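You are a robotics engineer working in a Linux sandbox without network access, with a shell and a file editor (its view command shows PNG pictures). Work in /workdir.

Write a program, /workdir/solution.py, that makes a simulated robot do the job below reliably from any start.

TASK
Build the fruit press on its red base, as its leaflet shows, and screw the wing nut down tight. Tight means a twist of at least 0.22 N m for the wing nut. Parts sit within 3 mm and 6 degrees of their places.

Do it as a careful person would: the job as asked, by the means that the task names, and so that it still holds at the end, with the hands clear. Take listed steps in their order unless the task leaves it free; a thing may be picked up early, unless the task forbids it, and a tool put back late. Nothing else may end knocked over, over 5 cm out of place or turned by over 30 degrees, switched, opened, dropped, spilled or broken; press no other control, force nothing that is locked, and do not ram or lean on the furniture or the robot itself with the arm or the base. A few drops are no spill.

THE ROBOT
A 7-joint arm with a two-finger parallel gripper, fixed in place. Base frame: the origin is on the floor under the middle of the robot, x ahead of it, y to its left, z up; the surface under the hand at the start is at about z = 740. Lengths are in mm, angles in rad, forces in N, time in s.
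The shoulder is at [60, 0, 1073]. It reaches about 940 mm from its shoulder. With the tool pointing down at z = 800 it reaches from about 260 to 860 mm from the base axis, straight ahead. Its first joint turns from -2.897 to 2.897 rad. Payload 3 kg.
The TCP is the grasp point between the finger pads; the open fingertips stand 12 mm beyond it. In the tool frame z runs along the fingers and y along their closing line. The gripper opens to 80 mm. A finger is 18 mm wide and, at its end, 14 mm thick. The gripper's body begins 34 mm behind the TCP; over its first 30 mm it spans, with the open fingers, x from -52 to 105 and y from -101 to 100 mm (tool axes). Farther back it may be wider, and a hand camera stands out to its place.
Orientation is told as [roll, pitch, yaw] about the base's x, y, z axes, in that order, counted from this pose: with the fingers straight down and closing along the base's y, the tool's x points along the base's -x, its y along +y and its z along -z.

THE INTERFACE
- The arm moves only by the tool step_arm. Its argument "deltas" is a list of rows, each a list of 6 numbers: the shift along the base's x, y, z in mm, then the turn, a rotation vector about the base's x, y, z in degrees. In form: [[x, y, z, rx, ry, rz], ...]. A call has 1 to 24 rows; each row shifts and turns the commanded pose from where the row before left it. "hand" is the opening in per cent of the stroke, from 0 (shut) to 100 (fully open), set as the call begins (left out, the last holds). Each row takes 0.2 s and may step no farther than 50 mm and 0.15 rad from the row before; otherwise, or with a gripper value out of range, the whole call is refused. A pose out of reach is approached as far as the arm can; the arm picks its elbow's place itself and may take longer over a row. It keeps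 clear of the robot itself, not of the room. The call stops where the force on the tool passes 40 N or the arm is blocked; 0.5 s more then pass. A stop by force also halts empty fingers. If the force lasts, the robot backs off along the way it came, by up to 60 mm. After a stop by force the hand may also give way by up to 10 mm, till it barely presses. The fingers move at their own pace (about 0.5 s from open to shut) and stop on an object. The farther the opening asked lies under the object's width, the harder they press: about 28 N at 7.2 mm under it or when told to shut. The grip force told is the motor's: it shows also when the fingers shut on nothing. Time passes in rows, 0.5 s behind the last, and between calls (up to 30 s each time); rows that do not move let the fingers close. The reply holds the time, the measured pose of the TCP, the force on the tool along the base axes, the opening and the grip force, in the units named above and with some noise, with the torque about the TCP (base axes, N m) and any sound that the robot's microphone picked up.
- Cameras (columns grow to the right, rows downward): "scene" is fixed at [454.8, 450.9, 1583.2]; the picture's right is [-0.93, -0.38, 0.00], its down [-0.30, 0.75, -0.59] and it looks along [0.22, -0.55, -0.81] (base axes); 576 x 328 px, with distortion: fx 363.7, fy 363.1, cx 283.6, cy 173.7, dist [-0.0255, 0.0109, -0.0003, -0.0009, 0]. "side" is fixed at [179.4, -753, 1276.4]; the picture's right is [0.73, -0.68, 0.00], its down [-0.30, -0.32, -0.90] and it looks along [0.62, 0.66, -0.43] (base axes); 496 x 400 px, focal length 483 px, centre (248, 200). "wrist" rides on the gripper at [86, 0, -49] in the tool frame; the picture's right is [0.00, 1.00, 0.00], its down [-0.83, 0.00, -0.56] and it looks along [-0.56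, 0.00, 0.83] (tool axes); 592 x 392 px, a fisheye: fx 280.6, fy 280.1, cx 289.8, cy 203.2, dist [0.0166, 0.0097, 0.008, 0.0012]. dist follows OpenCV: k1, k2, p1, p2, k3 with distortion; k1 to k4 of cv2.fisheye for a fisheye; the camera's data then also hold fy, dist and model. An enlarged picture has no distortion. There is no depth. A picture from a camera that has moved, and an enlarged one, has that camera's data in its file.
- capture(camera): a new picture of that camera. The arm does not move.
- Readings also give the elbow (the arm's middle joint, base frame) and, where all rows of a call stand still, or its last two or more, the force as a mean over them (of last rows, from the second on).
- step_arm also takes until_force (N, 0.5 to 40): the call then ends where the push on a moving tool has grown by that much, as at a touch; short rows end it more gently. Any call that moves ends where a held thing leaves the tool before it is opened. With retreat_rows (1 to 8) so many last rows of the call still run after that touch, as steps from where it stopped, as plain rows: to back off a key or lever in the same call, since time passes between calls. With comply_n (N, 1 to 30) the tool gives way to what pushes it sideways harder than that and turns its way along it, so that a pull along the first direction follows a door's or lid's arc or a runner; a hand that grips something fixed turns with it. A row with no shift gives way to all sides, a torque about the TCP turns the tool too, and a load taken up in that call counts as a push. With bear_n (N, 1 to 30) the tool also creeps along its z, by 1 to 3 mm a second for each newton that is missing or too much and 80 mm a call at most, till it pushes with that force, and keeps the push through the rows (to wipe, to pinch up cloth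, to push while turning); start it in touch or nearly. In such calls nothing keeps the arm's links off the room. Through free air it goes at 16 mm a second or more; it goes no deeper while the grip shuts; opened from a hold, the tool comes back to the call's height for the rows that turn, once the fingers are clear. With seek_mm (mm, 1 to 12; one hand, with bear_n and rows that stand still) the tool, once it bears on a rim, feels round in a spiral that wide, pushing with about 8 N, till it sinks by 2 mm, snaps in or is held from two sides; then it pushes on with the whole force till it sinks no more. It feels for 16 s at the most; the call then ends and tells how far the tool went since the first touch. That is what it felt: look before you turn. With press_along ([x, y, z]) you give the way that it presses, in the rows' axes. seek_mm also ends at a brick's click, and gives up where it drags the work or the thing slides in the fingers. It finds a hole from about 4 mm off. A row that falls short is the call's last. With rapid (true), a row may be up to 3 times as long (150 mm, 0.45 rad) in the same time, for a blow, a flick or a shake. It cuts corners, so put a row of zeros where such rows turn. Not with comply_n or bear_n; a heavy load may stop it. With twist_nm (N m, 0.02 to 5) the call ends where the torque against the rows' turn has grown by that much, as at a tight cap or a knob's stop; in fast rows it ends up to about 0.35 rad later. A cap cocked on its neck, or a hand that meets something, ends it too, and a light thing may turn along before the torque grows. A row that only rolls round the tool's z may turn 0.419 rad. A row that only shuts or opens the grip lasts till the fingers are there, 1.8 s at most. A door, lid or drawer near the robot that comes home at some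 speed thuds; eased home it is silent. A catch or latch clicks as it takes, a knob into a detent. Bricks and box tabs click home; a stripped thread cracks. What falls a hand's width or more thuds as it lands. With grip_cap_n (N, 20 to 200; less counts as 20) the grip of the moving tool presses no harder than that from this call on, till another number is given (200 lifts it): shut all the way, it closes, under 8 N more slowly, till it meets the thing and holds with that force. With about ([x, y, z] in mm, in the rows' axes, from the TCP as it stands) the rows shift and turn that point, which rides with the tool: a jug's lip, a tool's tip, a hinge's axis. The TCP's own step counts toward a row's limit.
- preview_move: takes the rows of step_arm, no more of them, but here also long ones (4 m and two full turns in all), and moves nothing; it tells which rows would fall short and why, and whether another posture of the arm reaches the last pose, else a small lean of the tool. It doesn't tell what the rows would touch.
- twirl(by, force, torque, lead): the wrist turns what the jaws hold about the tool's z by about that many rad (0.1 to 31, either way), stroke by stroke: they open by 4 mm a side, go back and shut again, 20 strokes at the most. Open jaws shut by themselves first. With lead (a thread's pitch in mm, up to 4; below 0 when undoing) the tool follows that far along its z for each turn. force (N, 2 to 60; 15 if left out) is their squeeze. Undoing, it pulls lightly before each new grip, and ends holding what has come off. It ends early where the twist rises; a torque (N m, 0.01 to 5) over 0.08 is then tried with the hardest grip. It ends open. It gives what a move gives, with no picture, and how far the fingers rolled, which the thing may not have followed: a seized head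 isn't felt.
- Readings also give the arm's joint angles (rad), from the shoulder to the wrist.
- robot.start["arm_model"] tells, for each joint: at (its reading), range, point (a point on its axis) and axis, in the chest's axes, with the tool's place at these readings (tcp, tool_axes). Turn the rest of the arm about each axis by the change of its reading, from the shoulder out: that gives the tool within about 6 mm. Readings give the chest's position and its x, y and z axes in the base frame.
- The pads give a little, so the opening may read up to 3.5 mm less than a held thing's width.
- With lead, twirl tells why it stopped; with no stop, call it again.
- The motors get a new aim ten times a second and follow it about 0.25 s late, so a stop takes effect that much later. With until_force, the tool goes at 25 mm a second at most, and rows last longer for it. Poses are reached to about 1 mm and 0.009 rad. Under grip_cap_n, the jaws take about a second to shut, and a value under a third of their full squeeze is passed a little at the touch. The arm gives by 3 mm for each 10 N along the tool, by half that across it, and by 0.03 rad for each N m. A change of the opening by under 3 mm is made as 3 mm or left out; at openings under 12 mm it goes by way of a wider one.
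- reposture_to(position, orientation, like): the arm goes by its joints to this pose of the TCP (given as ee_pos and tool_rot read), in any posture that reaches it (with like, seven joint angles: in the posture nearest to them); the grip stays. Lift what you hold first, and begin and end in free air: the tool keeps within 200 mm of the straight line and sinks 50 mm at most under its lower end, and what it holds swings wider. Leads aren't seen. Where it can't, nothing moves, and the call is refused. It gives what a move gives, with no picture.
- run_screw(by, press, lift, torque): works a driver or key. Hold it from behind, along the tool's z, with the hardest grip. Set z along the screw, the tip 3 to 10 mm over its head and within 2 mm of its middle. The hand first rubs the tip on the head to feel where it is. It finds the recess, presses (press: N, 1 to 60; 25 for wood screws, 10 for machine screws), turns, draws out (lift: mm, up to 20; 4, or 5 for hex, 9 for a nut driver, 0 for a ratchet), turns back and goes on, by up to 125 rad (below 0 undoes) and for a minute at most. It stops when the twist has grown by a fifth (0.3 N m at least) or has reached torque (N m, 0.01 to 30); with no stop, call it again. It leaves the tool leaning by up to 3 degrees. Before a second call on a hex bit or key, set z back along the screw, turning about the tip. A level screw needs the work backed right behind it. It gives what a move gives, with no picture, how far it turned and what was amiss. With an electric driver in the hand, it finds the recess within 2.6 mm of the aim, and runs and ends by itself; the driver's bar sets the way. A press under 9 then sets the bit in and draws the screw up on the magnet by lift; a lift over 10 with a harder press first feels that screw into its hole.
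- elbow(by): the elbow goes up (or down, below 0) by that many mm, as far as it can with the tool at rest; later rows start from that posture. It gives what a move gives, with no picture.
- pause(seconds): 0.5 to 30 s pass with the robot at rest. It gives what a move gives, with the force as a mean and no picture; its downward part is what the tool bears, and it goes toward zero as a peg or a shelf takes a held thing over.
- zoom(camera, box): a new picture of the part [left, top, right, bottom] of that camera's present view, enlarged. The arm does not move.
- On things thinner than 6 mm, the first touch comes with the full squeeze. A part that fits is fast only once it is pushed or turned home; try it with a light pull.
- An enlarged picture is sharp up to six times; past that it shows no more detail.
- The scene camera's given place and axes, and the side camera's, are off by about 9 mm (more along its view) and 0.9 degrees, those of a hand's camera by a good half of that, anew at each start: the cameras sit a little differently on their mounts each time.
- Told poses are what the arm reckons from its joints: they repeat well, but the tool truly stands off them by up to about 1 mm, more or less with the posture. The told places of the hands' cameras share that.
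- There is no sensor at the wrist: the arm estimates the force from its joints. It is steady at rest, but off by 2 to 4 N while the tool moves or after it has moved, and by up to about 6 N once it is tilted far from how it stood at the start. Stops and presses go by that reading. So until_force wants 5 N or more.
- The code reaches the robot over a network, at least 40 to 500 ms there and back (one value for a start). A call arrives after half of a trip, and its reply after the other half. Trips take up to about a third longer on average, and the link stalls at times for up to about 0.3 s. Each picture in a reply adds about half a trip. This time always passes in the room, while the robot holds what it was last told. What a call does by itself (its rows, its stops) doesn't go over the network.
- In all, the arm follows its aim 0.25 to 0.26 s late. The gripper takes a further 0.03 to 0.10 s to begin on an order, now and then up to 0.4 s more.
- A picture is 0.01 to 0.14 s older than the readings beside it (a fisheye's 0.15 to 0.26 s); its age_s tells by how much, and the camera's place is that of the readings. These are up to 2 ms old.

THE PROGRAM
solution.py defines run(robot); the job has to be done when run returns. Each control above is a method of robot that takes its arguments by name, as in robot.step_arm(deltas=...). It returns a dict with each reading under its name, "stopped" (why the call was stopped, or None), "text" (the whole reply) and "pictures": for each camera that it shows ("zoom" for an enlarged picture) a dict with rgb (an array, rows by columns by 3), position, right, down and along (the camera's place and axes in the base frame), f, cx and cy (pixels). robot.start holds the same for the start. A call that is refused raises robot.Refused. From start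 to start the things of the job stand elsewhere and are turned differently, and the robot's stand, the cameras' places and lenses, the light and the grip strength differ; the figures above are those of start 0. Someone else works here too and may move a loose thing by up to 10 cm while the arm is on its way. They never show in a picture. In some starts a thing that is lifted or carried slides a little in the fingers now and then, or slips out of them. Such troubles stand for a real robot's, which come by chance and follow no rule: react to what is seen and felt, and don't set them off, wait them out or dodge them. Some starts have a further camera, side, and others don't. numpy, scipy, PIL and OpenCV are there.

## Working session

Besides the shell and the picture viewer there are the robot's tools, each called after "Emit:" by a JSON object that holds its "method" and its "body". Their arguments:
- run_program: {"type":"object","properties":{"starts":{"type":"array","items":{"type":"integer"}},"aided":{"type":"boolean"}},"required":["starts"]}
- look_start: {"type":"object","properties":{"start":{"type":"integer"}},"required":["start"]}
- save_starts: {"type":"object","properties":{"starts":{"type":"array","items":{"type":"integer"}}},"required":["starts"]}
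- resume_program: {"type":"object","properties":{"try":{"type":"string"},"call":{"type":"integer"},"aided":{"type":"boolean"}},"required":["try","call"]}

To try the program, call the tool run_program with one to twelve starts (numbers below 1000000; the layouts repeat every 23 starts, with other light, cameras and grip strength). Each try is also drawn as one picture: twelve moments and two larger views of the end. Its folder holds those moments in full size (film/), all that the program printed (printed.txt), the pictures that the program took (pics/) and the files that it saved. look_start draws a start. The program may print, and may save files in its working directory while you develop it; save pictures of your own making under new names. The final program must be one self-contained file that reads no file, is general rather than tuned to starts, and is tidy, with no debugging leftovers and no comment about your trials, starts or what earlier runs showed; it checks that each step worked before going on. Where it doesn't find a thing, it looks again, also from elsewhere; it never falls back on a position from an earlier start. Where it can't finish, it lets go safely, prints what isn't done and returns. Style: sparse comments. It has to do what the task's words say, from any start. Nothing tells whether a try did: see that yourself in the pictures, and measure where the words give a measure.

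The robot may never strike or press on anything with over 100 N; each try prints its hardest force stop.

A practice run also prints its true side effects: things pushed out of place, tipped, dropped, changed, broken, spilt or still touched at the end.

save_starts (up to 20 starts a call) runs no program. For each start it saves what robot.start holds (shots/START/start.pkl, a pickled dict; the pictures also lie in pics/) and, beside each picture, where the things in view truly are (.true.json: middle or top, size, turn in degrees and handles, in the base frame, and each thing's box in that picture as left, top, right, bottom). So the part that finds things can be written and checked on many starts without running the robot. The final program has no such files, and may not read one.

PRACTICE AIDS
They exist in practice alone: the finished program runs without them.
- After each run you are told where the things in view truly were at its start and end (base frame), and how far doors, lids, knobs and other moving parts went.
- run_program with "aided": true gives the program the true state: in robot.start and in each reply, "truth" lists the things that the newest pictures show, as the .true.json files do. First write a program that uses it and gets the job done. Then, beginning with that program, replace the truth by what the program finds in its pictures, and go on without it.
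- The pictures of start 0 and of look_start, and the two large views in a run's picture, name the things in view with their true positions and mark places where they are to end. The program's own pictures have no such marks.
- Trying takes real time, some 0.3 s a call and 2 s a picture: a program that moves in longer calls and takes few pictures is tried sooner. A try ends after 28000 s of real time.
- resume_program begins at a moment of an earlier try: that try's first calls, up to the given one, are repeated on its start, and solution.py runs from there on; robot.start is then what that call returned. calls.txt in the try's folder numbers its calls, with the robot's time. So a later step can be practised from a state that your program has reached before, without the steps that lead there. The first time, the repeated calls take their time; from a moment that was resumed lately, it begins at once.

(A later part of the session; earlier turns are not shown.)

```bash
cd /workdir && sed -n 1,290p src/f_job.py
```

```text
# ---------------------------------------------------------------- the job

PITCHES = 0., -.1, .1, -.2, .2, -.3, .3, -.45, .45, -.6, .6, .7, .8, .95, 1.1
LEAD, THREAD_START, TIGHT = 1.75 / (2 * np.pi), 139., .6
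ROUND_ABOUT = [(0, 0)] + [tuple(r * heading(a)[:2]) for r in (1.6, 3.2) for a in np.arange(6) * 1.05 + r]


def fits_at_once(hold):
    """Whether a ring held so can go straight over the spindle."""
    return hold.kind is not STAVE and -.25 < hold.pitch < .85 and not hold.by_wing


def resting_tilt(hold):
    """The tilt in which the hand can set the held part down: upright if it can, else on its side, else None."""
    for tilt in (0., -np.sign(hold.pitch) * np.pi / 2)[:1 if hold.kind in (STRAINER, NUT) else 2]:
        pitch = hold.pitch + tilt
        if abs(pitch) < 1.02 and (hold.kind is STAVE and tilt or hold.hang(pitch) > sag(pitch) - 1.5):
            return tilt


class Press:
    def __init__(self, robot):
        self.arm = Arm(robot)
        self.bench = Bench(self.arm)
        self.hold = self.lost = self.hemmed_in = None
        self.failed_grips = []
        self.nut_height, self.tight = THREAD_START + 1, False

    def build(self):
        tries = Counter()
        load_state(self)  #dbg
        while not self.tight:
            task = self.to_do()[0]
            tries[task] += 1
            if tries[task] > 30:
                raise GiveUp(f'{task} failed again and again')
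            save_state(self)  #dbg
            try:
                self.next_step()
            except (Missed, self.arm.robot.Refused) as why:
                print(f'{task}: {why}; trying again')
                dbg('MISSED', task, why)  #dbg

    def to_do(self):
        names = [kind.name + f' {ORDER[:i + 1].count(kind)}' * (len(kind.seats) > 1) for i, kind in enumerate(ORDER)]
        return ['finding the parts'] * (self.bench.rack is None) + names[len(self.bench.placed):] + ['tightening the wing nut']

    def next_step(self):
        arm, bench = self.arm, self.bench
        if self.hold:
            arm.grip(0)
            if not self.holds():
                self.hold, self.lost = None, (self.hold.kind, arm.p)
        arm.rise(bench.table + CLEAR)
        if not self.hold:
            bench.unwind()
        if bench.rack is None:
            arm.rise(bench.table + 330)
            bench.find_base()
            bench.survey()
        elif self.hold:
            self.set_down()
        elif self.lost:
            self.find_again(*self.lost)
        elif len(bench.placed) == len(ORDER):
            self.tighten()
        elif bench.placed or not self.clear_base():
            kind = ORDER[len(bench.placed)]
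            if not bench.at_hand(kind):
                self.lost = kind, bench.base.p
            elif kind is STAVE:
                self.fit_stave()
            else:
                self.fit_ring(kind)

    def clear_base(self):
        """Picks up a ring that the basket would hem in, to be set down elsewhere; tells whether there was one."""
        bench = self.bench
        basket = [(*bench.base.p[:2], HOOP.radius, bench.table + HOOP.seats[0] + HOOP.height)]
        for part in bench.loose:
            if part.kind not in (STAVE, STRAINER) and apart(part.p, bench.base.p) < 190:
                later = self.plan_grip(part, np.vstack([bench.posts(skip=[part]), basket]))
                if not (later and fits_at_once(later[0]) and later[-1] > 4) and (grip := self.plan_grip(part)):
                    self.fetch(part, *grip)
                    return True
        return False

    def find_again(self, kind, where):
        """Finds a lost part; it may have fallen into its seat."""
        bench = self.bench
        seats = bench.seats(kind)
        if kind in RINGS and kind is not NUT and apart(where, bench.base.p) < 60 and self.sits(seats[0]):
            part = seats[0]
        else:
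            part = bench.search(kind, where)
        dbg('found', kind.name, part.p, part.yaw, part.tilt, part.spin, part.score)  #dbg
        for seat in seats:
            if apart(part.p, seat.p) < 7 and abs(part.p[2] - seat.p[2]) < (16 if kind is NUT else 3.5) and part.tilt < .15:
                bench.placed.append(seat)
                break
        else:
            bench.loose.append(part)
        self.lost = None

    def withdraw(self):
        """Sets down whatever the hand still holds and lifts it clear."""
        arm = self.arm
        try:
            if self.hold:
                self.set_down()
        except (GiveUp, Missed):
            if self.holds():
                arm.go(level(arm.p, self.bench.table + sag(arm.angles[1])), until_force=7)
                arm.grip(arm.opening + 8)
        arm.rise(self.bench.table + 260)

    # ------------------------------------------------------------ in the hand

    def holds(self):
        return -3.5 < self.arm.opening - self.hold.width < 2

    def inspect(self):
        """Measures how the part now sits in the fingers."""
        arm, hold = self.arm, self.hold
        if not self.holds():
            raise Missed('it is no longer in the fingers')
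        middle = hold.part(arm.p, arm.angles).middle
        seen, share = hold.measured(arm.view(middle, max(hold.kind.radius + 18, hold.kind.height * .7)))
        dbg('held', hold.kind.name, seen.offset - hold.offset, '%.1f deg %.2f' % (57.3 * (seen.pitch - hold.pitch), share))  #dbg
        if share > .5:
            self.hold = seen
        return self.hold

    def release(self, by):
        if not self.holds():
            raise Missed('it is no longer in the fingers')
        self.hold = None
        self.arm.grip(self.arm.opening + by)
        self.arm.shift(UP * 16, pace=8)
        self.arm.rise(self.bench.table + CLEAR)

    def set_down(self):
        """Sets the held part on a bare piece of table, to be taken anew from there."""
        arm, bench, tilt = self.arm, self.bench, resting_tilt(self.hold) or 0.
        for p, angles in islice(bench.free_spots(self.hold, tilt), 30):
            if arm.could_go(bench.way(p, angles, self.hold) + [(p, angles)]):
                break
        else:
            raise GiveUp('there is no free place to set a part down')
        dbg('set down', p, np.round(angles, 2), tilt)  #dbg
        bench.travel(p + UP * 45, angles, hold=self.hold)
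        hold = self.hold if self.hold.kind is STAVE and abs(self.hold.pitch) > .5 else self.inspect()
        angles = angles[0], hold.pitch + tilt, 0.
        p[2] = bench.table + max(hold.hang(angles[1]) - .3, sag(angles[1]) - 1.5)
        arm.go(p + UP * 30, angles)
        if not arm.go(p, pace=3, until_force=7) and arm.p[2] > p[2] + 5:
            bench.base_posts.append((*p[:2], 40, bench.table + 30))
            raise Missed('it could not be set down there')
        part = hold.part(level(arm.p, bench.table + hold.hang(angles[1])), angles)
        dbg('down at', arm.p[2] - p[2], part.p)  #dbg
        self.release(8)
        bench.loose.append(part if tilt else Part(part.kind, level(part.p, bench.table), part.yaw + part.spin, 1.))

    def insert(self, seat, yaw, mouth, hover, enough):
        """Lowers the held part through the height mouth, as near to its seat as the hand gets, and lets go."""
        arm, bench, mouth = self.arm, self.bench, level(seat.p, self.bench.table + mouth)
        bench.travel(self.hold.tcp(mouth + UP * hover, yaw), (yaw, self.hold.pitch, 0), hold=self.hold)
        for asides in ROUND_ABOUT[:1], ROUND_ABOUT[:7], ROUND_ABOUT:
            hold = self.inspect()
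            angles, top = (yaw, hold.pitch, 0), hold.tcp(mouth + UP * 4, yaw)
            arm.go(top + UP * (hover - 4), angles)
            if not arm.go(top + UP * 6, until_force=10):
                break
            home = hold.tcp(seat.p + UP * (2 if seat.kind is STAVE else .5), yaw)
            depth = top[2] - bench.lowest(home, angles, hold.width + 4.5, bench.posts())
            if depth < min(4 + enough, 5.5):
                break
            if arm.feel_in(top, depth, min(4 + enough, depth - 1), asides):
                dbg('release', arm.p, '%.1f of %.1f' % (top[2] - 4 - arm.p[2], depth - 4))  #dbg
                self.release(4.5)
                return
            arm.go(top + UP * (hover - 4))
        raise Missed('it does not go into its place')

    def sits(self, seat):
        """Whether a part shows in that seat, from here or from other sides."""
        kind, yaw = seat.kind, self.arm.angles[0]
        top = seat.p + UP * kind.height
        for swing in 0, 1.2, -1.2:
            if kind is STAVE and not swing:
                view = self.arm.view(top - UP * 10, 30)
            else:
                view = self.bench.look(top, kind.radius + 20, TIP + 130 - kind.seats[0], yaw + swing, .3)
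            axes = turn(seat.yaw + np.pi * (np.cos(self.arm.angles[0] - seat.yaw) < 0))
            score = view.agreement(placed(kind.shape, seat.p + slab((-2, 2), (-2, 2), (0, 0), .4), axes)).max()
            dbg('seat', kind.name, round(score, 2))  #dbg
            if score > (.6 if kind is STAVE else .42):
                return True
        return False

    def check(self, seat):
        if not self.sits(seat):
            self.lost = seat.kind, seat.p
            raise Missed('it does not show in its place')
        self.bench.placed.append(seat)

    # ------------------------------------------------------------ taking a part in any pose

    def grips(self, part):
        """The ways to hold the part: cost, hold, the part's pose as the hand meets it, and the hand's pitch."""
        kind = part.kind
        ends = [part, part.flipped()] if kind.two_way else [part]
        for end, yaw, height in product(ends, yaws_like(part.yaw, np.pi / 12, part.p), kind.grip_heights):
            pose, righted = end.met_from(yaw, height)
            skew = abs(pose.spin) * (kind is NUT) + abs(np.sin(2 * pose.spin)) * (kind is STAVE)
            if righted > .3 or kind is NUT and .45 < skew < 1.43 or kind is STAVE and not part.tilt and skew > .3:
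                continue
            aheads = (0,) if kind is STAVE else (0, -5, 5, -24, 24) if kind is NUT and skew < .1 else (0, -5, 5)
            for pitch, ahead, aside in product(PITCHES, aheads, (-HOOP_WALL, HOOP_WALL) if kind is HOOP else (0,)):
                upright = wrapped(pitch - pose.tilt, 2 * np.pi)
                if kind is STAVE and (kind.height - height) * np.cos(upright) > 24 or kind.two_way and abs(upright) > 1.8:
                    continue
                up = height + dip(upright) - 12
                hold = Hold(kind, -np.array([ahead, aside, kind.height - up if abs(upright) > 1.8 else up]), upright, pose.spin)
                tilt = resting_tilt(hold)
                if fits_at_once(hold) or tilt is not None:
                    detour = 0 if fits_at_once(hold) else 30 if tilt else 8
                    cost = 14 * abs(pitch) + 2 * skew + 40 * righted + 1.5 * min(abs(ahead), 8) + detour
                    yield cost + strain(part.p, yaw), hold, pose, pitch

    def plan_grip(self, part, posts=None):
        """The hold, the TCP's place, the hand's angles, the opening and the room of the best grip, or None."""
        bench, kind = self.bench, part.kind
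        posts, best, least = bench.posts(skip=[part]) if posts is None else posts, None, np.inf
        for cost, hold, pose, pitch in sorted(self.grips(part), key=lambda grip: grip[0]):
            p, angles = hold.tcp(pose.p, pose.yaw, pose.tilt), (pose.yaw, pitch, 0.)
            if cost >= least or not (reachable(p, angles) and reachable(level(p, bench.table + CLEAR), angles)):
                continue
            outward = np.abs(bench.local(hand_points(p, angles, 0)[:len(BODY)])[:, 1]).max()
            failures = sum(np.abs((np.r_[p, angles] - old) / [15, 15, 15, .4, .2, 1]).max() < 1 for old in self.failed_grips)
            for play in 16, 8:
                opening = min(hold.width + play, 80)
                raised = level(p, bench.lowest(p, angles, opening, posts, 1.5))
                if raised[2] - p[2] > 2.5 + (dip(pitch) * abs(np.sin(pose.tilt)) if kind is STAVE else 0):
                    continue
                room = bench.room(raised, angles, opening, posts)
                total = cost + 20 * failures + max(outward - 480, 0) / 15 + max(9 - room, 0) + (16 - play) / 8
                if room > 1.4 and total < least and self.arm.could_go(bench.way(raised, angles) + [(raised, angles)]):
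                    held = replace(hold, offset=(pose.p - raised) @ turn(pose.yaw, pose.tilt))
                    best, least = (held, raised, angles, opening, room), total
        if best: dbg('grip', kind.name, round(least, 1), best[0].offset, round(best[0].pitch, 2), *(np.round(v, 2) for v in best[1:]))  #dbg
        return best

    def take(self, parts, insist=True):
        """Picks up one of the parts or, if none has a grip, makes room for one; tells whether it did either."""
        for part in parts:
            if grip := self.plan_grip(part):
                self.fetch(part, *grip)
                return True
        return insist and any(self.push_clear(part) or self.make_room(part) for part in parts)

    def make_room(self, part):
        """Picks up another part that keeps the hand from this one; tells whether there was one."""
        bench = self.bench
        movable = [other for other in bench.loose + bench.placed if other in bench.loose or other.kind is part.kind is STAVE]
        grip = self.plan_grip(part, bench.posts(skip=movable))
        for other in movable if grip else []:
            if other is not part and bench.room(*grip[1:4], np.array(other.posts())) < 2 and (way := self.plan_grip(other)):
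                dbg('make room', other.kind.name, other.p)  #dbg
                if other in bench.placed:
                    bench.placed.remove(other)
                    bench.loose.append(other)
                self.hemmed_in = part
                self.fetch(other, *way)
                return True
        return False

    def pushes(self, part):
        """The pushes that slide a lying part to where it has a grip: the TCP's start, the hand's angles and the shift."""
        bench, points = self.bench, part.edges[:, :3]
        posts, all_posts = bench.posts(skip=[part]), bench.posts()
        if points[:, 2].max() > bench.table + 30:
            return
        gap = min(gaps(points, posts)[0].min() - 1, 2)
        for length, yaw in product((40, 70, 100), part.yaw + np.arange(0, 6.2, np.pi / (2 if part.kind is STAVE else 6))):
            way, steps = heading(yaw), np.linspace(0, length, 6)
            moved = replace(part, p=part.p + way * length)
            if not bench.in_work_area(moved.middle, 60) or min(gaps(points + way * step, posts)[0].min() for step in steps) < gap:
                continue
            behind = part.middle + way * (((points - part.middle) @ way).min() - 21)
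```

```bash
cd /workdir && sed -n 291,600p src/f_job.py; cat src/z_dbg.py; cat dev/fake.py dev/ed.py dev/lib.py dev/x_slip.py
```

```text
            for pitch, turned in product(PITCHES[:9], yaws_like(yaw, np.pi / 2, part.p)):
                angles = turned, pitch, 0.
                start = level(behind - 8 * tool_axes(angles)[:, 2], bench.table + sag(pitch) + .5)
                if (bench.room(start, angles, 0, all_posts) > 1.5
                        and all(reachable(start + way * step + UP * up, angles) for step in (0, length) for up in (0, CLEAR))
                        and all(bench.room(start + way * step, angles, 0, posts) > 1.5 for step in steps)):
                    if self.plan_grip(moved, posts):
                        yield start, angles, way * (length + 8)
                    break

    def push_clear(self, part):
        """Slides a hemmed-in part into the open with shut fingers; tells whether there was a way."""
        arm, bench = self.arm, self.bench
        for start, angles, shift in self.pushes(part):
            if arm.could_go(bench.way(start, angles) + [(start, angles), (start + shift, angles)]):
                dbg('push', part.kind.name, part.middle, start, np.round(angles, 2), shift)  #dbg
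                bench.travel(start + UP * 30, angles, 0, until_force=10)
                self.lose(part)
                if not (arm.go(start, pace=5, until_force=7) and arm.shift(shift, pace=5, until_force=12)):
                    raise Missed('it could not be pushed clear')
                arm.shift(-shift * 5 / np.linalg.norm(shift))
                return True
        return False

    def fetch(self, part, hold, p, angles, opening, room):
        arm, bench, kind = self.arm, self.bench, part.kind
        self.failed_grips.append(np.r_[p, angles])
        bench.travel(p + UP * 30, angles, opening, **(dict(until_force=10) if room < 8 else {}))
        view = arm.view(part.middle, max(kind.radius, kind.height / 2) + 12)
        moved = part.shift_in(view)
        bench.loose.remove(part)
        self.lost = kind, part.p
        if moved is None:
            self.failed_grips.pop()
            raise Missed('it is not where it was seen')
        part.p, p = part.p + moved, p + moved
        if bench.room(p, angles, opening, bench.posts()) < .5:
            raise Missed('it lies too close to something for this grip')
        arm.go(level(p, arm.aim[2] - 6))
        if not arm.go(p, pace=5, until_force=7):
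            raise Missed('the hand touched something on its way down')
        arm.grip(0)
        spins = [replace(hold, spin=spin) for spin in (hold.spin, 0., np.pi / 2)]
        self.hold = min(spins, key=lambda hold: abs(hold.width - .5 - arm.opening))
        if not self.holds():
            self.hold = None
            arm.grip(opening)
            raise Missed('the fingers did not shut on it')
        slip = (p - arm.p) @ turn(angles[0], angles[1] - hold.pitch)
        self.hold.offset, self.lost = hold.offset + slip * [1, 0, 1], None
        self.failed_grips.pop()
        self.lift(part)

    def lift(self, part):
        """Lifts the gripped part, drawing it out from under the base's rim or spout first."""
        self.arm.shift(UP * 3)
        low = part.edges[part.edges[:, 2] < self.bench.table + 27, :2]
        for *middle, radius, _ in self.bench.base_posts[:3] * bool(len(low)):
            nearest = min(low - middle, key=np.linalg.norm)
            way = nearest * ((radius + 2) / np.linalg.norm(nearest) - 1)
            if way @ nearest > 0:
                dbg('drawn out', way)  #dbg
                self.arm.shift(np.r_[way, 0], pace=5)
                low += way
        self.arm.shift(UP * 40, pace=14)

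    # ------------------------------------------------------------ rings, which go over the spindle

    def fit_ring(self, kind):
        bench = self.bench
        if not self.take(bench.at_hand(kind)):
            raise GiveUp(f'there is no way to grip the {kind.name}')
        if self.hold and self.hold.kind is kind and fits_at_once(self.hold):
            seat = bench.seats(kind)[0]
            heights = (POCKET_FLOOR + STAVE.height, 60, -4) if kind is HOOP else (TIP, 14, 10)
            self.insert(seat, self.spindle_yaw(), *heights)
            if kind is NUT:
                bench.placed.append(seat)
            else:
                self.check(seat)

    def spindle_yaw(self):
        bench, hold = self.bench, self.hold
        for swing in sorted(np.arange(-6, 11) * .3, key=abs):
            yaw = azimuth(bench.base.p) + swing
            high, low = (hold.tcp(bench.on_base(height), yaw) for height in (TIP + 45, 110))
            if (all(reachable(high, (yaw, hold.pitch + more, 0)) for more in (-.05, .05))
                    and bench.room(low, (yaw, hold.pitch, 0), 0, np.zeros((0, 4))) > 10):
                return yaw
        raise Missed('the spindle is out of reach with this grip')

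    # ------------------------------------------------------------ staves

    def plan_stave(self):
        """The next upright stave and its pocket, with the hand's angles at both. Every other pocket is filled first."""
        bench, options = self.bench, []
        fallen = np.array([post for part in bench.loose if part.tilt for post in part.posts()]).reshape(-1, 4)
        free = [pocket for pocket in bench.seats(STAVE) if np.maximum(*gaps(pocket.edges[:, :3], fallen)).min(initial=9) > 1]
        filled = [part for part in bench.placed if part.kind is STAVE]
        lone = [pocket for pocket in free if all(apart(pocket.p, stave.p) > 35 for stave in filled)
                and all(np.cos(5 * (pocket.yaw - stave.yaw)) > 0 for stave in filled[:1])]
        depth = 14 if lone else 9
        upright = [stave for stave in bench.at_hand(STAVE) if not stave.tilt]
        for stave in upright:
            mates = [other for other in upright if (np.abs(np.abs((other.p - stave.p) @ stave.axes) - [0, 38, 0]) < 4).all()]
            if len(mates) > 1:
                continue
            posts = bench.posts(skip=[stave] + mates)
            for yaw, pitch in product(yaws_like(stave.yaw, np.pi, stave.p), PITCHES[:7]):
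                p, angles = stave.p + UP * (STAVE.height + 12 * np.cos(pitch) - depth), (yaw, pitch, 0.)
                if not (reachable(p, angles) and reachable(level(p, bench.table + CLEAR), angles)):
                    continue
                room, hold = bench.room(p, angles, 26, posts), Hold(STAVE, stave.p - p, pitch)
                failures = sum(apart(p, old) < 10 and abs(yaw - old[3]) < .4 for old in self.failed_grips)
                for pocket in (lone or free) * bool(room > 2):
                    for turned in yaws_like(pocket.yaw, np.pi, pocket.p):
                        if reachable(hold.tcp(pocket.p + UP * 60, turned), (turned, pitch, 0)):
                            inward = np.cos(turned - pocket.yaw) > 0
                            cost = (10 * abs(pitch) + 3 * inward + 40 * max(pitch * (-1 if inward else 1), 0) - min(room, 6)
                                    + strain(p, yaw) + strain(pocket.p, turned) / 2 + apart(p, bench.base.p) / 15
                                    + 20 * failures - 10 * (not mates))
                            options.append((cost, stave, mates, angles, hold, pocket, turned))
        for _, stave, mates, angles, hold, pocket, turned in sorted(options, key=lambda option: option[0])[:40]:
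            poses = (hold.tcp(stave.p, angles[0]), angles), (hold.tcp(pocket.p, turned), (turned, hold.pitch, 0.))
            if all(self.arm.could_go(bench.way(*pose, hold) + [pose]) for pose in poses):
                dbg('stave', stave.p, np.round(angles, 2), 'pocket', round(pocket.yaw, 2), round(turned, 2))  #dbg
                return stave, mates, angles, hold, pocket, turned

    def fit_stave(self):
        """Fits a stave; one that has fallen over, or can't be taken by its top, is first stood on the table."""
        bench, plan = self.bench, self.plan_stave()
        awkward = [stave for stave in bench.at_hand(STAVE) if stave.tilt or stave is self.hemmed_in or not plan]
        if self.take(awkward, insist=not plan or any(apart(stave.middle, bench.base.p) < 150 for stave in awkward)):
            return
        if not plan:
            raise GiveUp('there is no way to grip the next stave')
        stave, mates, angles, hold, pocket, yaw = plan
        self.take_stave(stave, mates, angles, hold)
        self.insert(pocket, yaw, RIM, 70, 2.5)
        self.check(pocket)

    def take_stave(self, stave, mates, angles, hold):
        """Takes a stave by its narrow sides; the gap to the next one in the rack is only 2 mm wider than a finger."""
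        arm, bench, yaw = self.arm, self.bench, angles[0]
        depth = STAVE.height + hold.offset[2] + dip(hold.pitch)
        self.failed_grips.append(np.r_[stave.p, angles])
        bench.travel(hold.tcp(stave.p + UP * 38, yaw), angles, opening=26)
        view = arm.view(stave.p + UP * 72, 32)
        x, share = max((fit([view], lambda x, _: placed(STAVE_TOP, level(x, stave.p[2]), turn(x[2])),
                            [*(stave.p + turn(yaw) @ [0, aside, 0])[:2], yaw], [2, 2, .03]) for aside in (0, -1.5, 1.5)),
                       key=lambda result: result[1])
        dbg('last look', (level(x, stave.p[2]) - stave.p) @ turn(yaw), round(share, 2))  #dbg
        if share < .5:
            if not bench.follow_rack():
                self.lose(stave)
            raise Missed('it is not where it was seen')
        stave.p = level(x, stave.p[2])
        away = -np.sign((mates[0].p - stave.p) @ turn(yaw)[:, 1]) if mates else 0
        asides = [(0, away * (arm.opening / 2 - 11.85) + more) for more in (0, .8, -.8, 1.6, -1.6)]
        if not arm.feel_in(hold.tcp(stave.p + UP * (depth + 4), yaw), depth + 4, depth + 1, asides):
            raise Missed('the fingers do not go down beside it')
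        arm.grip(0)
        self.hold = replace(hold, offset=(stave.p - arm.p) @ turn(yaw) * [1, 0, 1])
        if not self.holds():
            self.hold = None
            arm.grip(26)
            self.lose(stave)
            raise Missed('the fingers did not shut on it')
        bench.loose.remove(stave)
        self.failed_grips.pop()
        arm.shift(UP * 24, pace=8)

    def lose(self, part):
        self.bench.loose.remove(part)
        self.lost = part.kind, part.p

    # ------------------------------------------------------------ the wing nut

    def see_nut(self, height):
        """The nut's foot height over the table and its wings' direction, or None."""
        arm, bench = self.arm, self.bench
        view = arm.view(bench.on_base(height + 16), 40)

        def model(x, _):
            foot = bench.on_base(x[0])
            return np.vstack([placed(circle(11.6, 22), foot), facing(placed(WINGS, foot, turn(x[1])), view.eye, np.logical_xor)])

        guesses = list(product(height + np.arange(-4, 4.1, .8), np.arange(0, np.pi, .04)))
        scores = view.agreement(np.array([model(x, view) for x in guesses]))
        x, share = fit([view], model, guesses[scores.argmax()], [3, .1], (1.5, 1, 1))
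        dbg('nut', x[0], (x[1] - arm.angles[0] + 1.57) % np.pi - 1.57, round(scores.max(), 2), round(share, 2))  #dbg
        return x if scores.max() > .4 and share > .2 else None

    def stroke(self, height, wings):
        """Grips the nut's hub and turns as far as the wrist goes; tells whether the nut came tight."""
        arm, bench = self.arm, self.bench
        grip = bench.on_base(height + 16)
        last = azimuth(grip) + YAW_RANGE[1] - .25
        yaw = last - (last - wings) % np.pi
        sweep = yaw - azimuth(grip) - YAW_RANGE[0] - .35
        arm.go(level(grip, arm.p[2]), (yaw, 0, 0))
        arm.go(grip, pace=12, until_force=10)

        def wind(by, **options):
            arm.shift(-UP * LEAD * by, angles=arm.aim[3:] - [by, 0, 0], twist=.25, **options)

        try:
            arm.grip(0)
            if not -3.5 < arm.opening - NUT.width < 2:
                raise Missed('the fingers did not shut on the hub')
            loose = min(sweep, (height - NUT.seats[0] - 1) / LEAD)
            if loose > 0:
                wind(loose, **(dict(bear_n=5) if height > THREAD_START else dict(twist_nm=.6)))
            for _ in range(int((sweep - yaw + arm.angles[0]) / .1)):
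                wind(.1)
                if arm.reply['wrist_torque'][2] > TIGHT:
                    arm.shift(0, rows=3)
                    dbg('  rest', arm.reply['wrist_torque'])  #dbg
                    if arm.reply['wrist_torque'][2] > TIGHT:
                        return True
            return False
        finally:
            arm.grip(72)

    def tighten(self):
        arm, bench = self.arm, self.bench
        height, tight = self.nut_height, False
        bench.travel(bench.on_base(CLEAR + 5), (arm.angles[0], 0, 0), opening=72)
        for _ in range(24):
            arm.go(bench.on_base(height + 50))
            seen = self.see_nut(height)
            if seen is None:
                self.lost, self.nut_height = (NUT, bench.placed.pop().p), THREAD_START + 1
                raise Missed('the nut does not show on the spindle')
            height = self.nut_height = seen[0]
            if tight:
                if height > NUT.seats[0] + 3:
                    raise GiveUp('the wing nut binds above the collar')
                self.tight = True
                return
            tight = self.stroke(*seen)
        raise GiveUp('the wing nut does not come tight')


def run(robot):
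    press = Press(robot)
    try:
        press.build()
        print('The press is built and its wing nut is tight.')
    except Exception as why:
        dbg(__import__('traceback').format_exc())  #dbg
        print(f'Stopped: {why}. Not done: ' + ', '.join(press.to_do()))
    press.withdraw()
import pickle as _pickle, os as _os
np.set_printoptions(precision=2, suppress=True, linewidth=220)
_LOG = []
_KNOWN = ('clock','ee_pos','tool_rot','contact_force','wrist_torque','opening','finger_force','joint angles','elbow','chest position','chest axes',"joints allow a turn about the tool's z of",'mean force','truth','stops so far')
def note(arm, rows, options):
    r = arm.reply
    extra = [l[:90] for l in r['text'].split('\n') if l.split(':')[0] not in _KNOWN]
    with open('moves.txt', 'a') as f:
        print('%.1f' % r['clock'], len(rows), np.sum(rows, 0).round(1), options, '->', arm.p, arm.angles, 'F', r['contact_force'], r['wrist_torque'], 'op', r['opening'], 'elb', r['elbow'], 'J', np.round(r['joint angles'], 2), extra or '', file=f)
    if any('heard' in l or 'limit' in l or 'short' in l or 'blocked' in l for l in extra): dbg('  ! %.1f' % r['clock'], arm.p, extra)
def keep(arm, reply, target, radius):
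    pic = {k: v for k, v in reply['pictures']['zoom'].items() if k != 'rgb'}
    _LOG.append(dict(pic=pic, tcp=arm.p, angles=arm.angles, opening=arm.opening, mount=arm.mount, target=target, radius=radius, truth=reply.get('truth'), clock=arm.reply['clock']))
    _pickle.dump(_LOG, open('views.pkl', 'wb'))
def dbg(*a):
    with open('log.txt', 'a') as f: print('[%d %.0f]' % (len(_LOG) - 1, _LOG[-1]['clock'] if _LOG else 0), *a, file=f)

def _src(v):
    if isinstance(v, Kind): return next(k for k, o in globals().items() if o is v and k.isupper())
    if isinstance(v, (Part, Hold)): return '%s(%s)' % (type(v).__name__, ', '.join('%s=%s' % (k, _src(o)) for k, o in vars(v).items()))
    if isinstance(v, np.ndarray): return 'np.array(%r)' % v.tolist()
    if isinstance(v, dict): return '{%s}' % ', '.join('%s: %s' % (_src(k), _src(o)) for k, o in v.items())
    if isinstance(v, list): return '[%s]' % ', '.join(map(_src, v))
    if isinstance(v, tuple): return '(%s)' % ''.join(_src(o) + ', ' for o in v)
    if isinstance(v, np.generic): return repr(v.item())
    return repr(v)
def save_state(press):
    press.arm.shift(0)
    state = dict(bench={k: v for k, v in vars(press.bench).items() if k != 'arm'}, mount=press.arm.mount,
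                 press={k: v for k, v in vars(press).items() if k not in ('arm', 'bench')})
    with open('states.txt', 'a') as f: print(press.to_do()[0], press.arm.reply['clock'], _src(state), sep='|', file=f)
RESUME = None
def load_state(press):
    if RESUME:
        state = eval(RESUME)
        vars(press.bench).update(state['bench']); vars(press).update(state['press']); press.arm.mount = state['mount']
    if 'experiment' in globals(): experiment(press)
exec(open('/workdir/dev/lib.py').read())
class FakeArm:
    p = np.array([500., 0, 1000]); angles = np.zeros(3); opening = 80; aim = np.r_[p, angles]
    def could_go(self, stops): return True
def press_at(run, step, nth=0):
    st = eval([l for l in open(f'/workdir/runs/{run}/states.txt') if l.startswith(step + '|')][nth].split('|')[2])
    press = Press.__new__(Press); press.arm = FakeArm(); press.bench = Bench(press.arm)
    vars(press.bench).update(st['bench']); vars(press).update(st['press']); press.arm.mount = st['mount']
    return press
def sub(f, a, b, n=1):
    f = '/workdir/src/' + {'a': 'a_head', 'b': 'b_view', 'c': 'c_parts', 'd': 'd_arm', 'e': 'e_bench', 'f': 'f_job', 'z': 'z_dbg'}[f] + '.py'
    s = open(f).read(); assert s.count(a) == n, (f, a, s.count(a)); open(f, 'w').write(s.replace(a, b))
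import glob, pickle, json, sys, time
for _n in sorted(glob.glob('/workdir/src/[a-%s]_*.py' % globals().get('UPTO', 'y'))): exec(compile(open(_n).read(), _n, 'exec'))
np.set_printoptions(precision=2, suppress=True, linewidth=220)
sys.path.append('/workdir'); from mont import mont
class views:
    def __init__(self, run):
        self.L = pickle.load(open(run + '/views.pkl', 'rb')); self.F = sorted(glob.glob(run + '/pics/*_zoom.png'), key=lambda f: int(f.split('/')[-1].split('_')[0]))
    def __len__(self): return min(len(self.L), len(self.F))
    def __getitem__(self, i):
        if isinstance(i, slice): return [self[k] for k in range(*i.indices(len(self)))]
        d, f = self.L[i], self.F[i]
        v = View(dict(d['pic'], rgb=cv2.imread(f)[..., ::-1]), d['tcp'], d['opening'], d['mount']); v.d = d; v.file = f
        return v
def truth(s):
    out = []
    for f in glob.glob('/workdir/shots/%d/pics/*.true.json' % s):
        for t in json.load(open(f))['things']:
            if not any(t['centre'] == o['centre'] for o in out): out.append(t)
    return out
def draw(v, shapes, scale=1, col=(0, 255, 0)):
    im = cv2.resize(v.rgb[..., ::-1].astype(np.uint8), None, fx=scale, fy=scale, interpolation=cv2.INTER_CUBIC).copy()
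    for sh in shapes:
        for u, ok in zip((v.pixels(sh[:, :3]) + .5) * scale - .5, v.shows(sh[:, :3])):
            if np.all(abs(u) < 5000): cv2.circle(im, tuple(np.round(u * 16).astype(int)), 18, col if ok else (255, 0, 255), -1, cv2.LINE_AA, 4)
    return im
def dbg(*a): print(*a)
M1 = np.array([-2.85,-0.53,2.92,0.32,0.15,0.22])
def old(png, opening=80, mount=M1):
    d = json.load(open(png[:-4] + '.json')); d['rgb'] = cv2.imread(png)[..., ::-1]
    told = Rotation.from_matrix(np.array([d[k] for k in ('right', 'down', 'along')]).T).as_matrix()
    tcp = np.array(d['position']) - told @ CAMERA_AXES.T @ CAMERA_AT
    return View(d, tcp, opening, np.r_[CAMERA_AXES @ mount[:3], mount[3:]] if CAMFRAME else mount)
CAMFRAME = True


class _Slippy:
    def __init__(self, press, chance):
        self.press, self.real, self.left, self.done, self.chance = press, press.arm.robot, None, set(), chance
        self.rng = np.random.default_rng(int(abs(press.arm.p[0] * press.arm.p[1])) + SEED)
    def __getattr__(self, name): return getattr(self.real, name)
    def step_arm(self, deltas, **o):
        press = self.press
        if not press.hold:
            self.left = None
        elif press.to_do()[0] not in self.done:
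            self.done.add(press.to_do()[0])
            if self.rng.random() < self.chance(press.hold.kind): self.left = int(self.rng.integers(5, 50))
        if self.left is not None and 'until_force' not in o:
            if self.left < len(deltas):
                if self.left > 0: self.real.step_arm(deltas=deltas[:self.left], **o)
                r = self.real.step_arm(deltas=deltas[max(self.left, 0):][:3], hand=min(100, (press.arm.opening + 6) / .8))
                r['text'] += '\nleft the tool'; r['stopped'] = 'left the tool'; self.left = None
                dbg('DROP', press.to_do()[0], np.array(r['ee_pos']) - press.bench.base.p)
                return r
            self.left -= len(deltas) + 2
        return self.real.step_arm(deltas=deltas, **o)


SEED = 1
def experiment(press):
    press.arm.robot = _Slippy(press, lambda kind: .5 if kind is STAVE else .8)
```

Emit:
{"method": "run_program", "body": {"starts": [12,15,17,22]}}

```text
start 12: the program ran to its end; ended at 857 s after 707 calls; force stops 0; side effects: none; picture: runs/034_start12/film.png
truly, at the start (base frame, mm): oak stave middle [724.0, 168.0, 788.0], turned -168.0 degrees; oak stave middle [731.0, 131.0, 788.0], turned -168.0 degrees; oak stave middle [739.0, 93.0, 788.0], turned -168.0 degrees; oak stave middle [746.0, 56.0, 788.0], turned -168.0 degrees; oak stave middle [754.0, 19.0, 788.0], turned -168.0 degrees; oak stave middle [769.0, 177.0, 788.0], turned -168.0 degrees; oak stave middle [776.0, 140.0, 788.0], turned -168.0 degrees; oak stave middle [784.0, 102.0, 788.0], turned -168.0 degrees; oak stave middle [792.0, 65.0, 788.0], turned -168.0 degrees; oak stave middle [799.0, 28.0, 788.0], turned -168.0 degrees; strainer plate middle [444.0, -74.0,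 748.0], turned 47.0 degrees; pressing plate middle [592.0, -238.0, 753.0], turned 121.0 degrees; pressing block middle [706.0, -290.0, 752.0], turned 5.0 degrees; pressing block middle [414.0, -309.0, 752.0], turned -170.0 degrees; thrust collar middle [689.0, -174.0, 744.0], turned 148.0 degrees; top hoop middle [558.0, 331.0, 746.0], turned -26.0 degrees
truly, at the end (base frame, mm): oak stave middle [623.0, -27.0, 812.0], turned -144.0 degrees; oak stave middle [623.0, 27.0, 812.0], turned 144.0 degrees; oak stave middle [646.0, -44.0, 812.0], turned -108.0 degrees; oak stave middle [646.0, 44.0, 812.0], turned 108.0 degrees; oak stave middle [614.0, 0.0, 812.0], turned 0.0 degrees; oak stave middle [674.0, 44.0, 812.0], turned 72.0 degrees; oak stave middle [706.0, 0.0, 812.0], turned 0.0 degrees; oak stave middle [674.0, -44.0, 812.0], turned -72.0 degrees; oak stave middle [697.0, 27.0, 812.0], turned -144.0 degrees; oak stave middle [697.0, -27.0, 812.0], turned -36.0 degrees; strainer plate middle [660.0, 0.0, 778.0], turned 55.0 degrees; pressing plate middle [660.0, 0.0, 799.0], turned 151.0 degrees; pressing block middle [660.0, 0.0, 848.0], turned 35.0 degrees; pressing block middle [660.0, 0.0, 824.0], turned -125.0 degrees; thrust collar middle [660.0, 0.0, 864.0], turned 179.0 degrees; top hoop middle [660.0, -1.0, 853.0], turned -55.0 degrees
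The press is built and its wing nut is tight.

start 15: the program ran to its end; ended at 1424 s after 856 calls; force stops 0; side effects: none; picture: runs/034_start15/film.png
truly, at the start (base frame, mm): oak stave middle [694.0, 349.0, 788.0], turned 170.0 degrees; oak stave middle [687.0, 311.0, 788.0], turned 170.0 degrees; oak stave middle [680.0, 274.0, 788.0], turned 170.0 degrees; oak stave middle [673.0, 237.0, 788.0], turned 170.0 degrees; oak stave middle [667.0, 199.0, 788.0], turned 170.0 degrees; oak stave middle [739.0, 341.0, 788.0], turned 170.0 degrees; oak stave middle [732.0, 303.0, 788.0], turned 170.0 degrees; oak stave middle [725.0, 266.0, 788.0], turned 170.0 degrees; oak stave middle [719.0, 229.0, 788.0], turned 170.0 degrees; oak stave middle [712.0, 191.0, 788.0], turned 170.0 degrees; strainer plate middle [487.0, 45.0, 748.0], turned -123.0 degrees; pressing plate middle [649.0, -100.0, 753.0], turned 146.0 degrees; pressing block middle [622.0, -369.0, 752.0], turned 86.0 degrees; pressing block middle [523.0, -166.0, 752.0], turned -127.0 degrees; thrust collar middle [698.0, 38.0, 744.0], turned 79.0 degrees; top hoop middle [512.0, 244.0, 746.0], turned 73.0 degrees
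truly, at the end (base frame, mm): oak stave middle [624.0, 7.0, 812.0], turned -72.0 degrees; oak stave middle [572.0, 77.0, 813.0], turned 143.0 degrees; oak stave middle [647.0, 77.0, 812.0], turned -144.0 degrees; oak stave middle [596.0, 94.0, 812.0], turned 108.0 degrees; oak stave middle [564.0, 50.0, 812.0], turned -180.0 degrees; oak stave middle [624.0, 94.0, 812.0], turned -108.0 degrees; oak stave middle [656.0, 50.0, 813.0], turned 0.0 degrees; oak stave middle [573.0, 23.0, 812.0], turned -143.0 degrees; oak stave middle [647.0, 23.0, 812.0], turned -36.0 degrees; oak stave middle [596.0, 6.0, 812.0], turned -108.0 degrees; strainer plate middle [609.0, 50.0, 778.0], turned -126.0 degrees; pressing plate middle [610.0, 50.0, 799.0], turned 176.0 degrees; pressing block middle [610.0, 50.0, 848.0], turned 167.0 degrees; pressing block middle [610.0, 50.0, 824.0], turned -107.0 degrees; thrust collar middle [610.0, 50.0, 864.0], turned -97.0 degrees; top hoop middle [610.0, 50.0, 854.0], turned 47.0 degrees
pressing plate: it slipped out of the fingers; trying again
wing nut: it slipped out of the fingers; trying again
The press is built and its wing nut is tight.

start 17: the program ran to its end; ended at 833 s after 714 calls; force stops 0; side effects: none; picture: runs/034_start17/film.png
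truly, at the start (base frame, mm): oak stave middle [388.0, 696.0, 788.0], turned -134.0 degrees; oak stave middle [415.0, 669.0, 788.0], turned -134.0 degrees; oak stave middle [442.0, 643.0, 788.0], turned -134.0 degrees; oak stave middle [469.0, 616.0, 788.0], turned -134.0 degrees; oak stave middle [497.0, 590.0, 788.0], turned -134.0 degrees; oak stave middle [420.0, 729.0, 788.0], turned -134.0 degrees; oak stave middle [447.0, 702.0, 788.0], turned -134.0 degrees; oak stave middle [474.0, 676.0, 788.0], turned -134.0 degrees; oak stave middle [502.0, 649.0, 788.0], turned -134.0 degrees; oak stave middle [529.0, 622.0, 788.0], turned -134.0 degrees; strainer plate middle [823.0, 316.0, 748.0], turned -179.0 degrees; pressing plate middle [412.0, 432.0, 753.0], turned 21.0 degrees; pressing block middle [539.0, 192.0, 752.0], turned 7.0 degrees; pressing block middle [725.0, 444.0, 752.0], turned -103.0 degrees; thrust collar middle [629.0, 306.0, 744.0], turned 160.0 degrees; top hoop middle [261.0, 563.0, 746.0], turned -46.0 degrees
truly, at the end (base frame, mm): oak stave middle [578.0, 446.0, 812.0], turned -27.0 degrees; oak stave middle [530.0, 421.0, 812.0], turned -99.0 degrees; oak stave middle [544.0, 512.0, 812.0], turned -99.0 degrees; oak stave middle [558.0, 425.0, 813.0], turned -63.0 degrees; oak stave middle [505.0, 434.0, 812.0], turned -135.0 degrees; oak stave middle [516.0, 508.0, 812.0], turned 117.0 degrees; oak stave middle [570.0, 499.0, 812.0], turned 45.0 degrees; oak stave middle [492.0, 459.0, 812.0], turned -171.0 degrees; oak stave middle [583.0, 474.0, 812.0], turned 9.0 degrees; oak stave middle [496.0, 488.0, 812.0], turned 153.0 degrees; strainer plate middle [537.0, 466.0, 778.0], turned 60.0 degrees; pressing plate middle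 [537.0, 466.0, 799.0], turned 22.0 degrees; pressing block middle [537.0, 466.0, 824.0], turned 35.0 degrees; pressing block middle [537.0, 466.0, 848.0], turned -101.0 degrees; thrust collar middle [537.0, 467.0, 864.0], turned 174.0 degrees; top hoop middle [537.0, 466.0, 854.0], turned -76.0 degrees
The press is built and its wing nut is tight.

start 22: the program ran to its end; ended at 972 s after 841 calls; force stops 0; side effects: none; picture: runs/034_start22/film.png
truly, at the start (base frame, mm): oak stave middle [653.0, 212.0, 788.0], turned -163.0 degrees; oak stave middle [664.0, 176.0, 788.0], turned -163.0 degrees; oak stave middle [675.0, 140.0, 788.0], turned -163.0 degrees; oak stave middle [686.0, 103.0, 788.0], turned -163.0 degrees; oak stave middle [698.0, 67.0, 788.0], turned -163.0 degrees; oak stave middle [697.0, 226.0, 788.0], turned -163.0 degrees; oak stave middle [708.0, 190.0, 788.0], turned -163.0 degrees; oak stave middle [719.0, 153.0, 788.0], turned -163.0 degrees; oak stave middle [730.0, 117.0, 788.0], turned -163.0 degrees; oak stave middle [741.0, 81.0, 788.0], turned -163.0 degrees; strainer plate middle [710.0, -68.0, 748.0], turned -2.0 degrees; pressing plate middle [457.0, -321.0, 753.0], turned -160.0 degrees; pressing block middle [428.0, -128.0, 752.0], turned 10.0 degrees; pressing block middle [587.0, -265.0, 752.0], turned -10.0 degrees; thrust collar middle [720.0, -169.0, 744.0], turned 1.0 degrees; top hoop middle [471.0, 222.0, 746.0], turned 84.0 degrees
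truly, at the end (base frame, mm): oak stave middle [624.0, -94.0, 812.0], turned -72.0 degrees; oak stave middle [573.0, -77.0, 812.0], turned -144.0 degrees; oak stave middle [647.0, -77.0, 812.0], turned -36.0 degrees; oak stave middle [596.0, -6.0, 812.0], turned 108.0 degrees; oak stave middle [564.0, -50.0, 812.0], turned -180.0 degrees; oak stave middle [624.0, -6.0, 812.0], turned 72.0 degrees; oak stave middle [656.0, -50.0, 812.0], turned -1.0 degrees; oak stave middle [573.0, -23.0, 812.0], turned 144.0 degrees; oak stave middle [647.0, -23.0, 812.0], turned -144.0 degrees; oak stave middle [596.0, -94.0, 812.0], turned -108.0 degrees; strainer plate middle [610.0, -50.0, 778.0], turned 29.0 degrees; pressing plate middle [610.0, -49.0, 799.0], turned -121.0 degrees; pressing block middle [610.0, -50.0, 824.0], turned 19.0 degrees; pressing block middle [610.0, -50.0, 848.0], turned 14.0 degrees; thrust collar middle [611.0, -50.0, 864.0], turned 10.0 degrees; top hoop middle [610.0, -50.0, 853.0], turned 50.0 degrees
stave 10: it slipped out of the fingers; trying again
wing nut: it slipped out of the fingers; trying again
The press is built and its wing nut is tight.
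```

```bash
cd /workdir && for s in 12 15 17 22; do echo == $s; grep -E "MISSED|!|rest|spout|make room|push|found|set down|touched|preview|unwind" runs/034_start$s/log.txt | cut -c1-220; done
```

```text
== 12
[1 8] spout [-108.17  -72.17  -36.17   -0.17   35.83   71.83  107.83] [ 0.42 -0.13 -0.39  1.84  0.18 -0.33  0.19]
[26 180] touched 6.4 of 14.5 [0 0]
[81 817]   rest [-0.2, -0.31, 0.43]
[81 817]   rest [-0.06, 0.72, 0.74]
== 15
[1 13] spout [-108.25  -72.25  -36.25   -0.25   35.75   71.75  107.75] [-0.02 -0.16 -0.19  1.82 -0.07 -0.22 -0.05]
[19 145] set down [ 444.47 -329.75  754.3 ] [-0.71  0.    0.  ] 0.0
[43 503] touched 5.7 of 7.9 [0 0]
[49 584] touched 5.4 of 13.0 [ 0.   -1.15]
[55 678] MISSED pressing plate it slipped out of the fingers
[59 713] unwind [1.58, -0.443, -1.751, 1.95, -0.424, 1.127, -1.134]
[63 771] found pressing plate [649.56 -96.93 740.67] -2.387131338476612 0.0 0.0 0.8466433737932505
[79 1007]   ! 1017.5 [515.6 380.2 931.6] ['heard: thud', 'stopped in row 3: the held thing left the tool; the commanded pose is now the measured one']
[79 1007] MISSED wing nut it slipped out of the fingers
[87 1071] found wing nut [513.97 379.08 740.67] 0.5277843312431879 0.0 0.0 0.7364872192515425
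[101 1370]   rest [0.41, -0.2, 0.61]
== 17
[1 6] spout [-64.07 -28.07   7.93  43.93  79.93 115.93 151.93] [ 0.01 -0.07  0.26  1.48 -0.02 -0.19 -0.1 ]
[26 168] touched 4.9 of 14.6 [0 0]
[82 798]   rest [0.34, -0.43, 0.47]
[82 798]   rest [0.14, -0.16, 0.8]
== 22
[1 9] spout [-107.85  -71.85  -35.85    0.15   36.15   72.15  108.15] [ 0.02 -0.15 -0.28  1.89 -0.08 -0.19 -0.1 ]
[26 162] touched 4.5 of 14.7 [0 0]
[27 170] touched 5.7 of 14.2 [0 0]
[27 170] touched 4.1 of 14.2 [-0.05  1.6 ]
[27 170] touched 4.7 of 14.2 [-1.41  0.76]
[50 390]   ! 399.3 [ 658.4  103.9 1008.8] ['heard: thud', 'stopped in row 9: the held thing left the tool; the commanded pose is now the measured one']
[50 390] MISSED stave 10 it slipped out of the fingers
[53 412] unwind [2.454, 0.36, -2.295, 2.461, 0.407, 0.75, -0.293]
[58 449] found stave [726.31  33.04 770.38] 1.7004611825377292 1.5618062119502922 1.6060700763864153 0.8687826783222099
[59 468] set down [594.97 330.23 816.43] [1.6  0.96 0.  ] 0.0
[78 674] MISSED wing nut it slipped out of the fingers
[86 726] found wing nut [394.71 -10.4  739.6 ] 0.9019613238819566 0.0 0.0 0.7007246775949318
[100 937]   rest [0.04, -0.45, 0.55]
[100 937]   rest [-0.09, -0.01, 0.66]
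```

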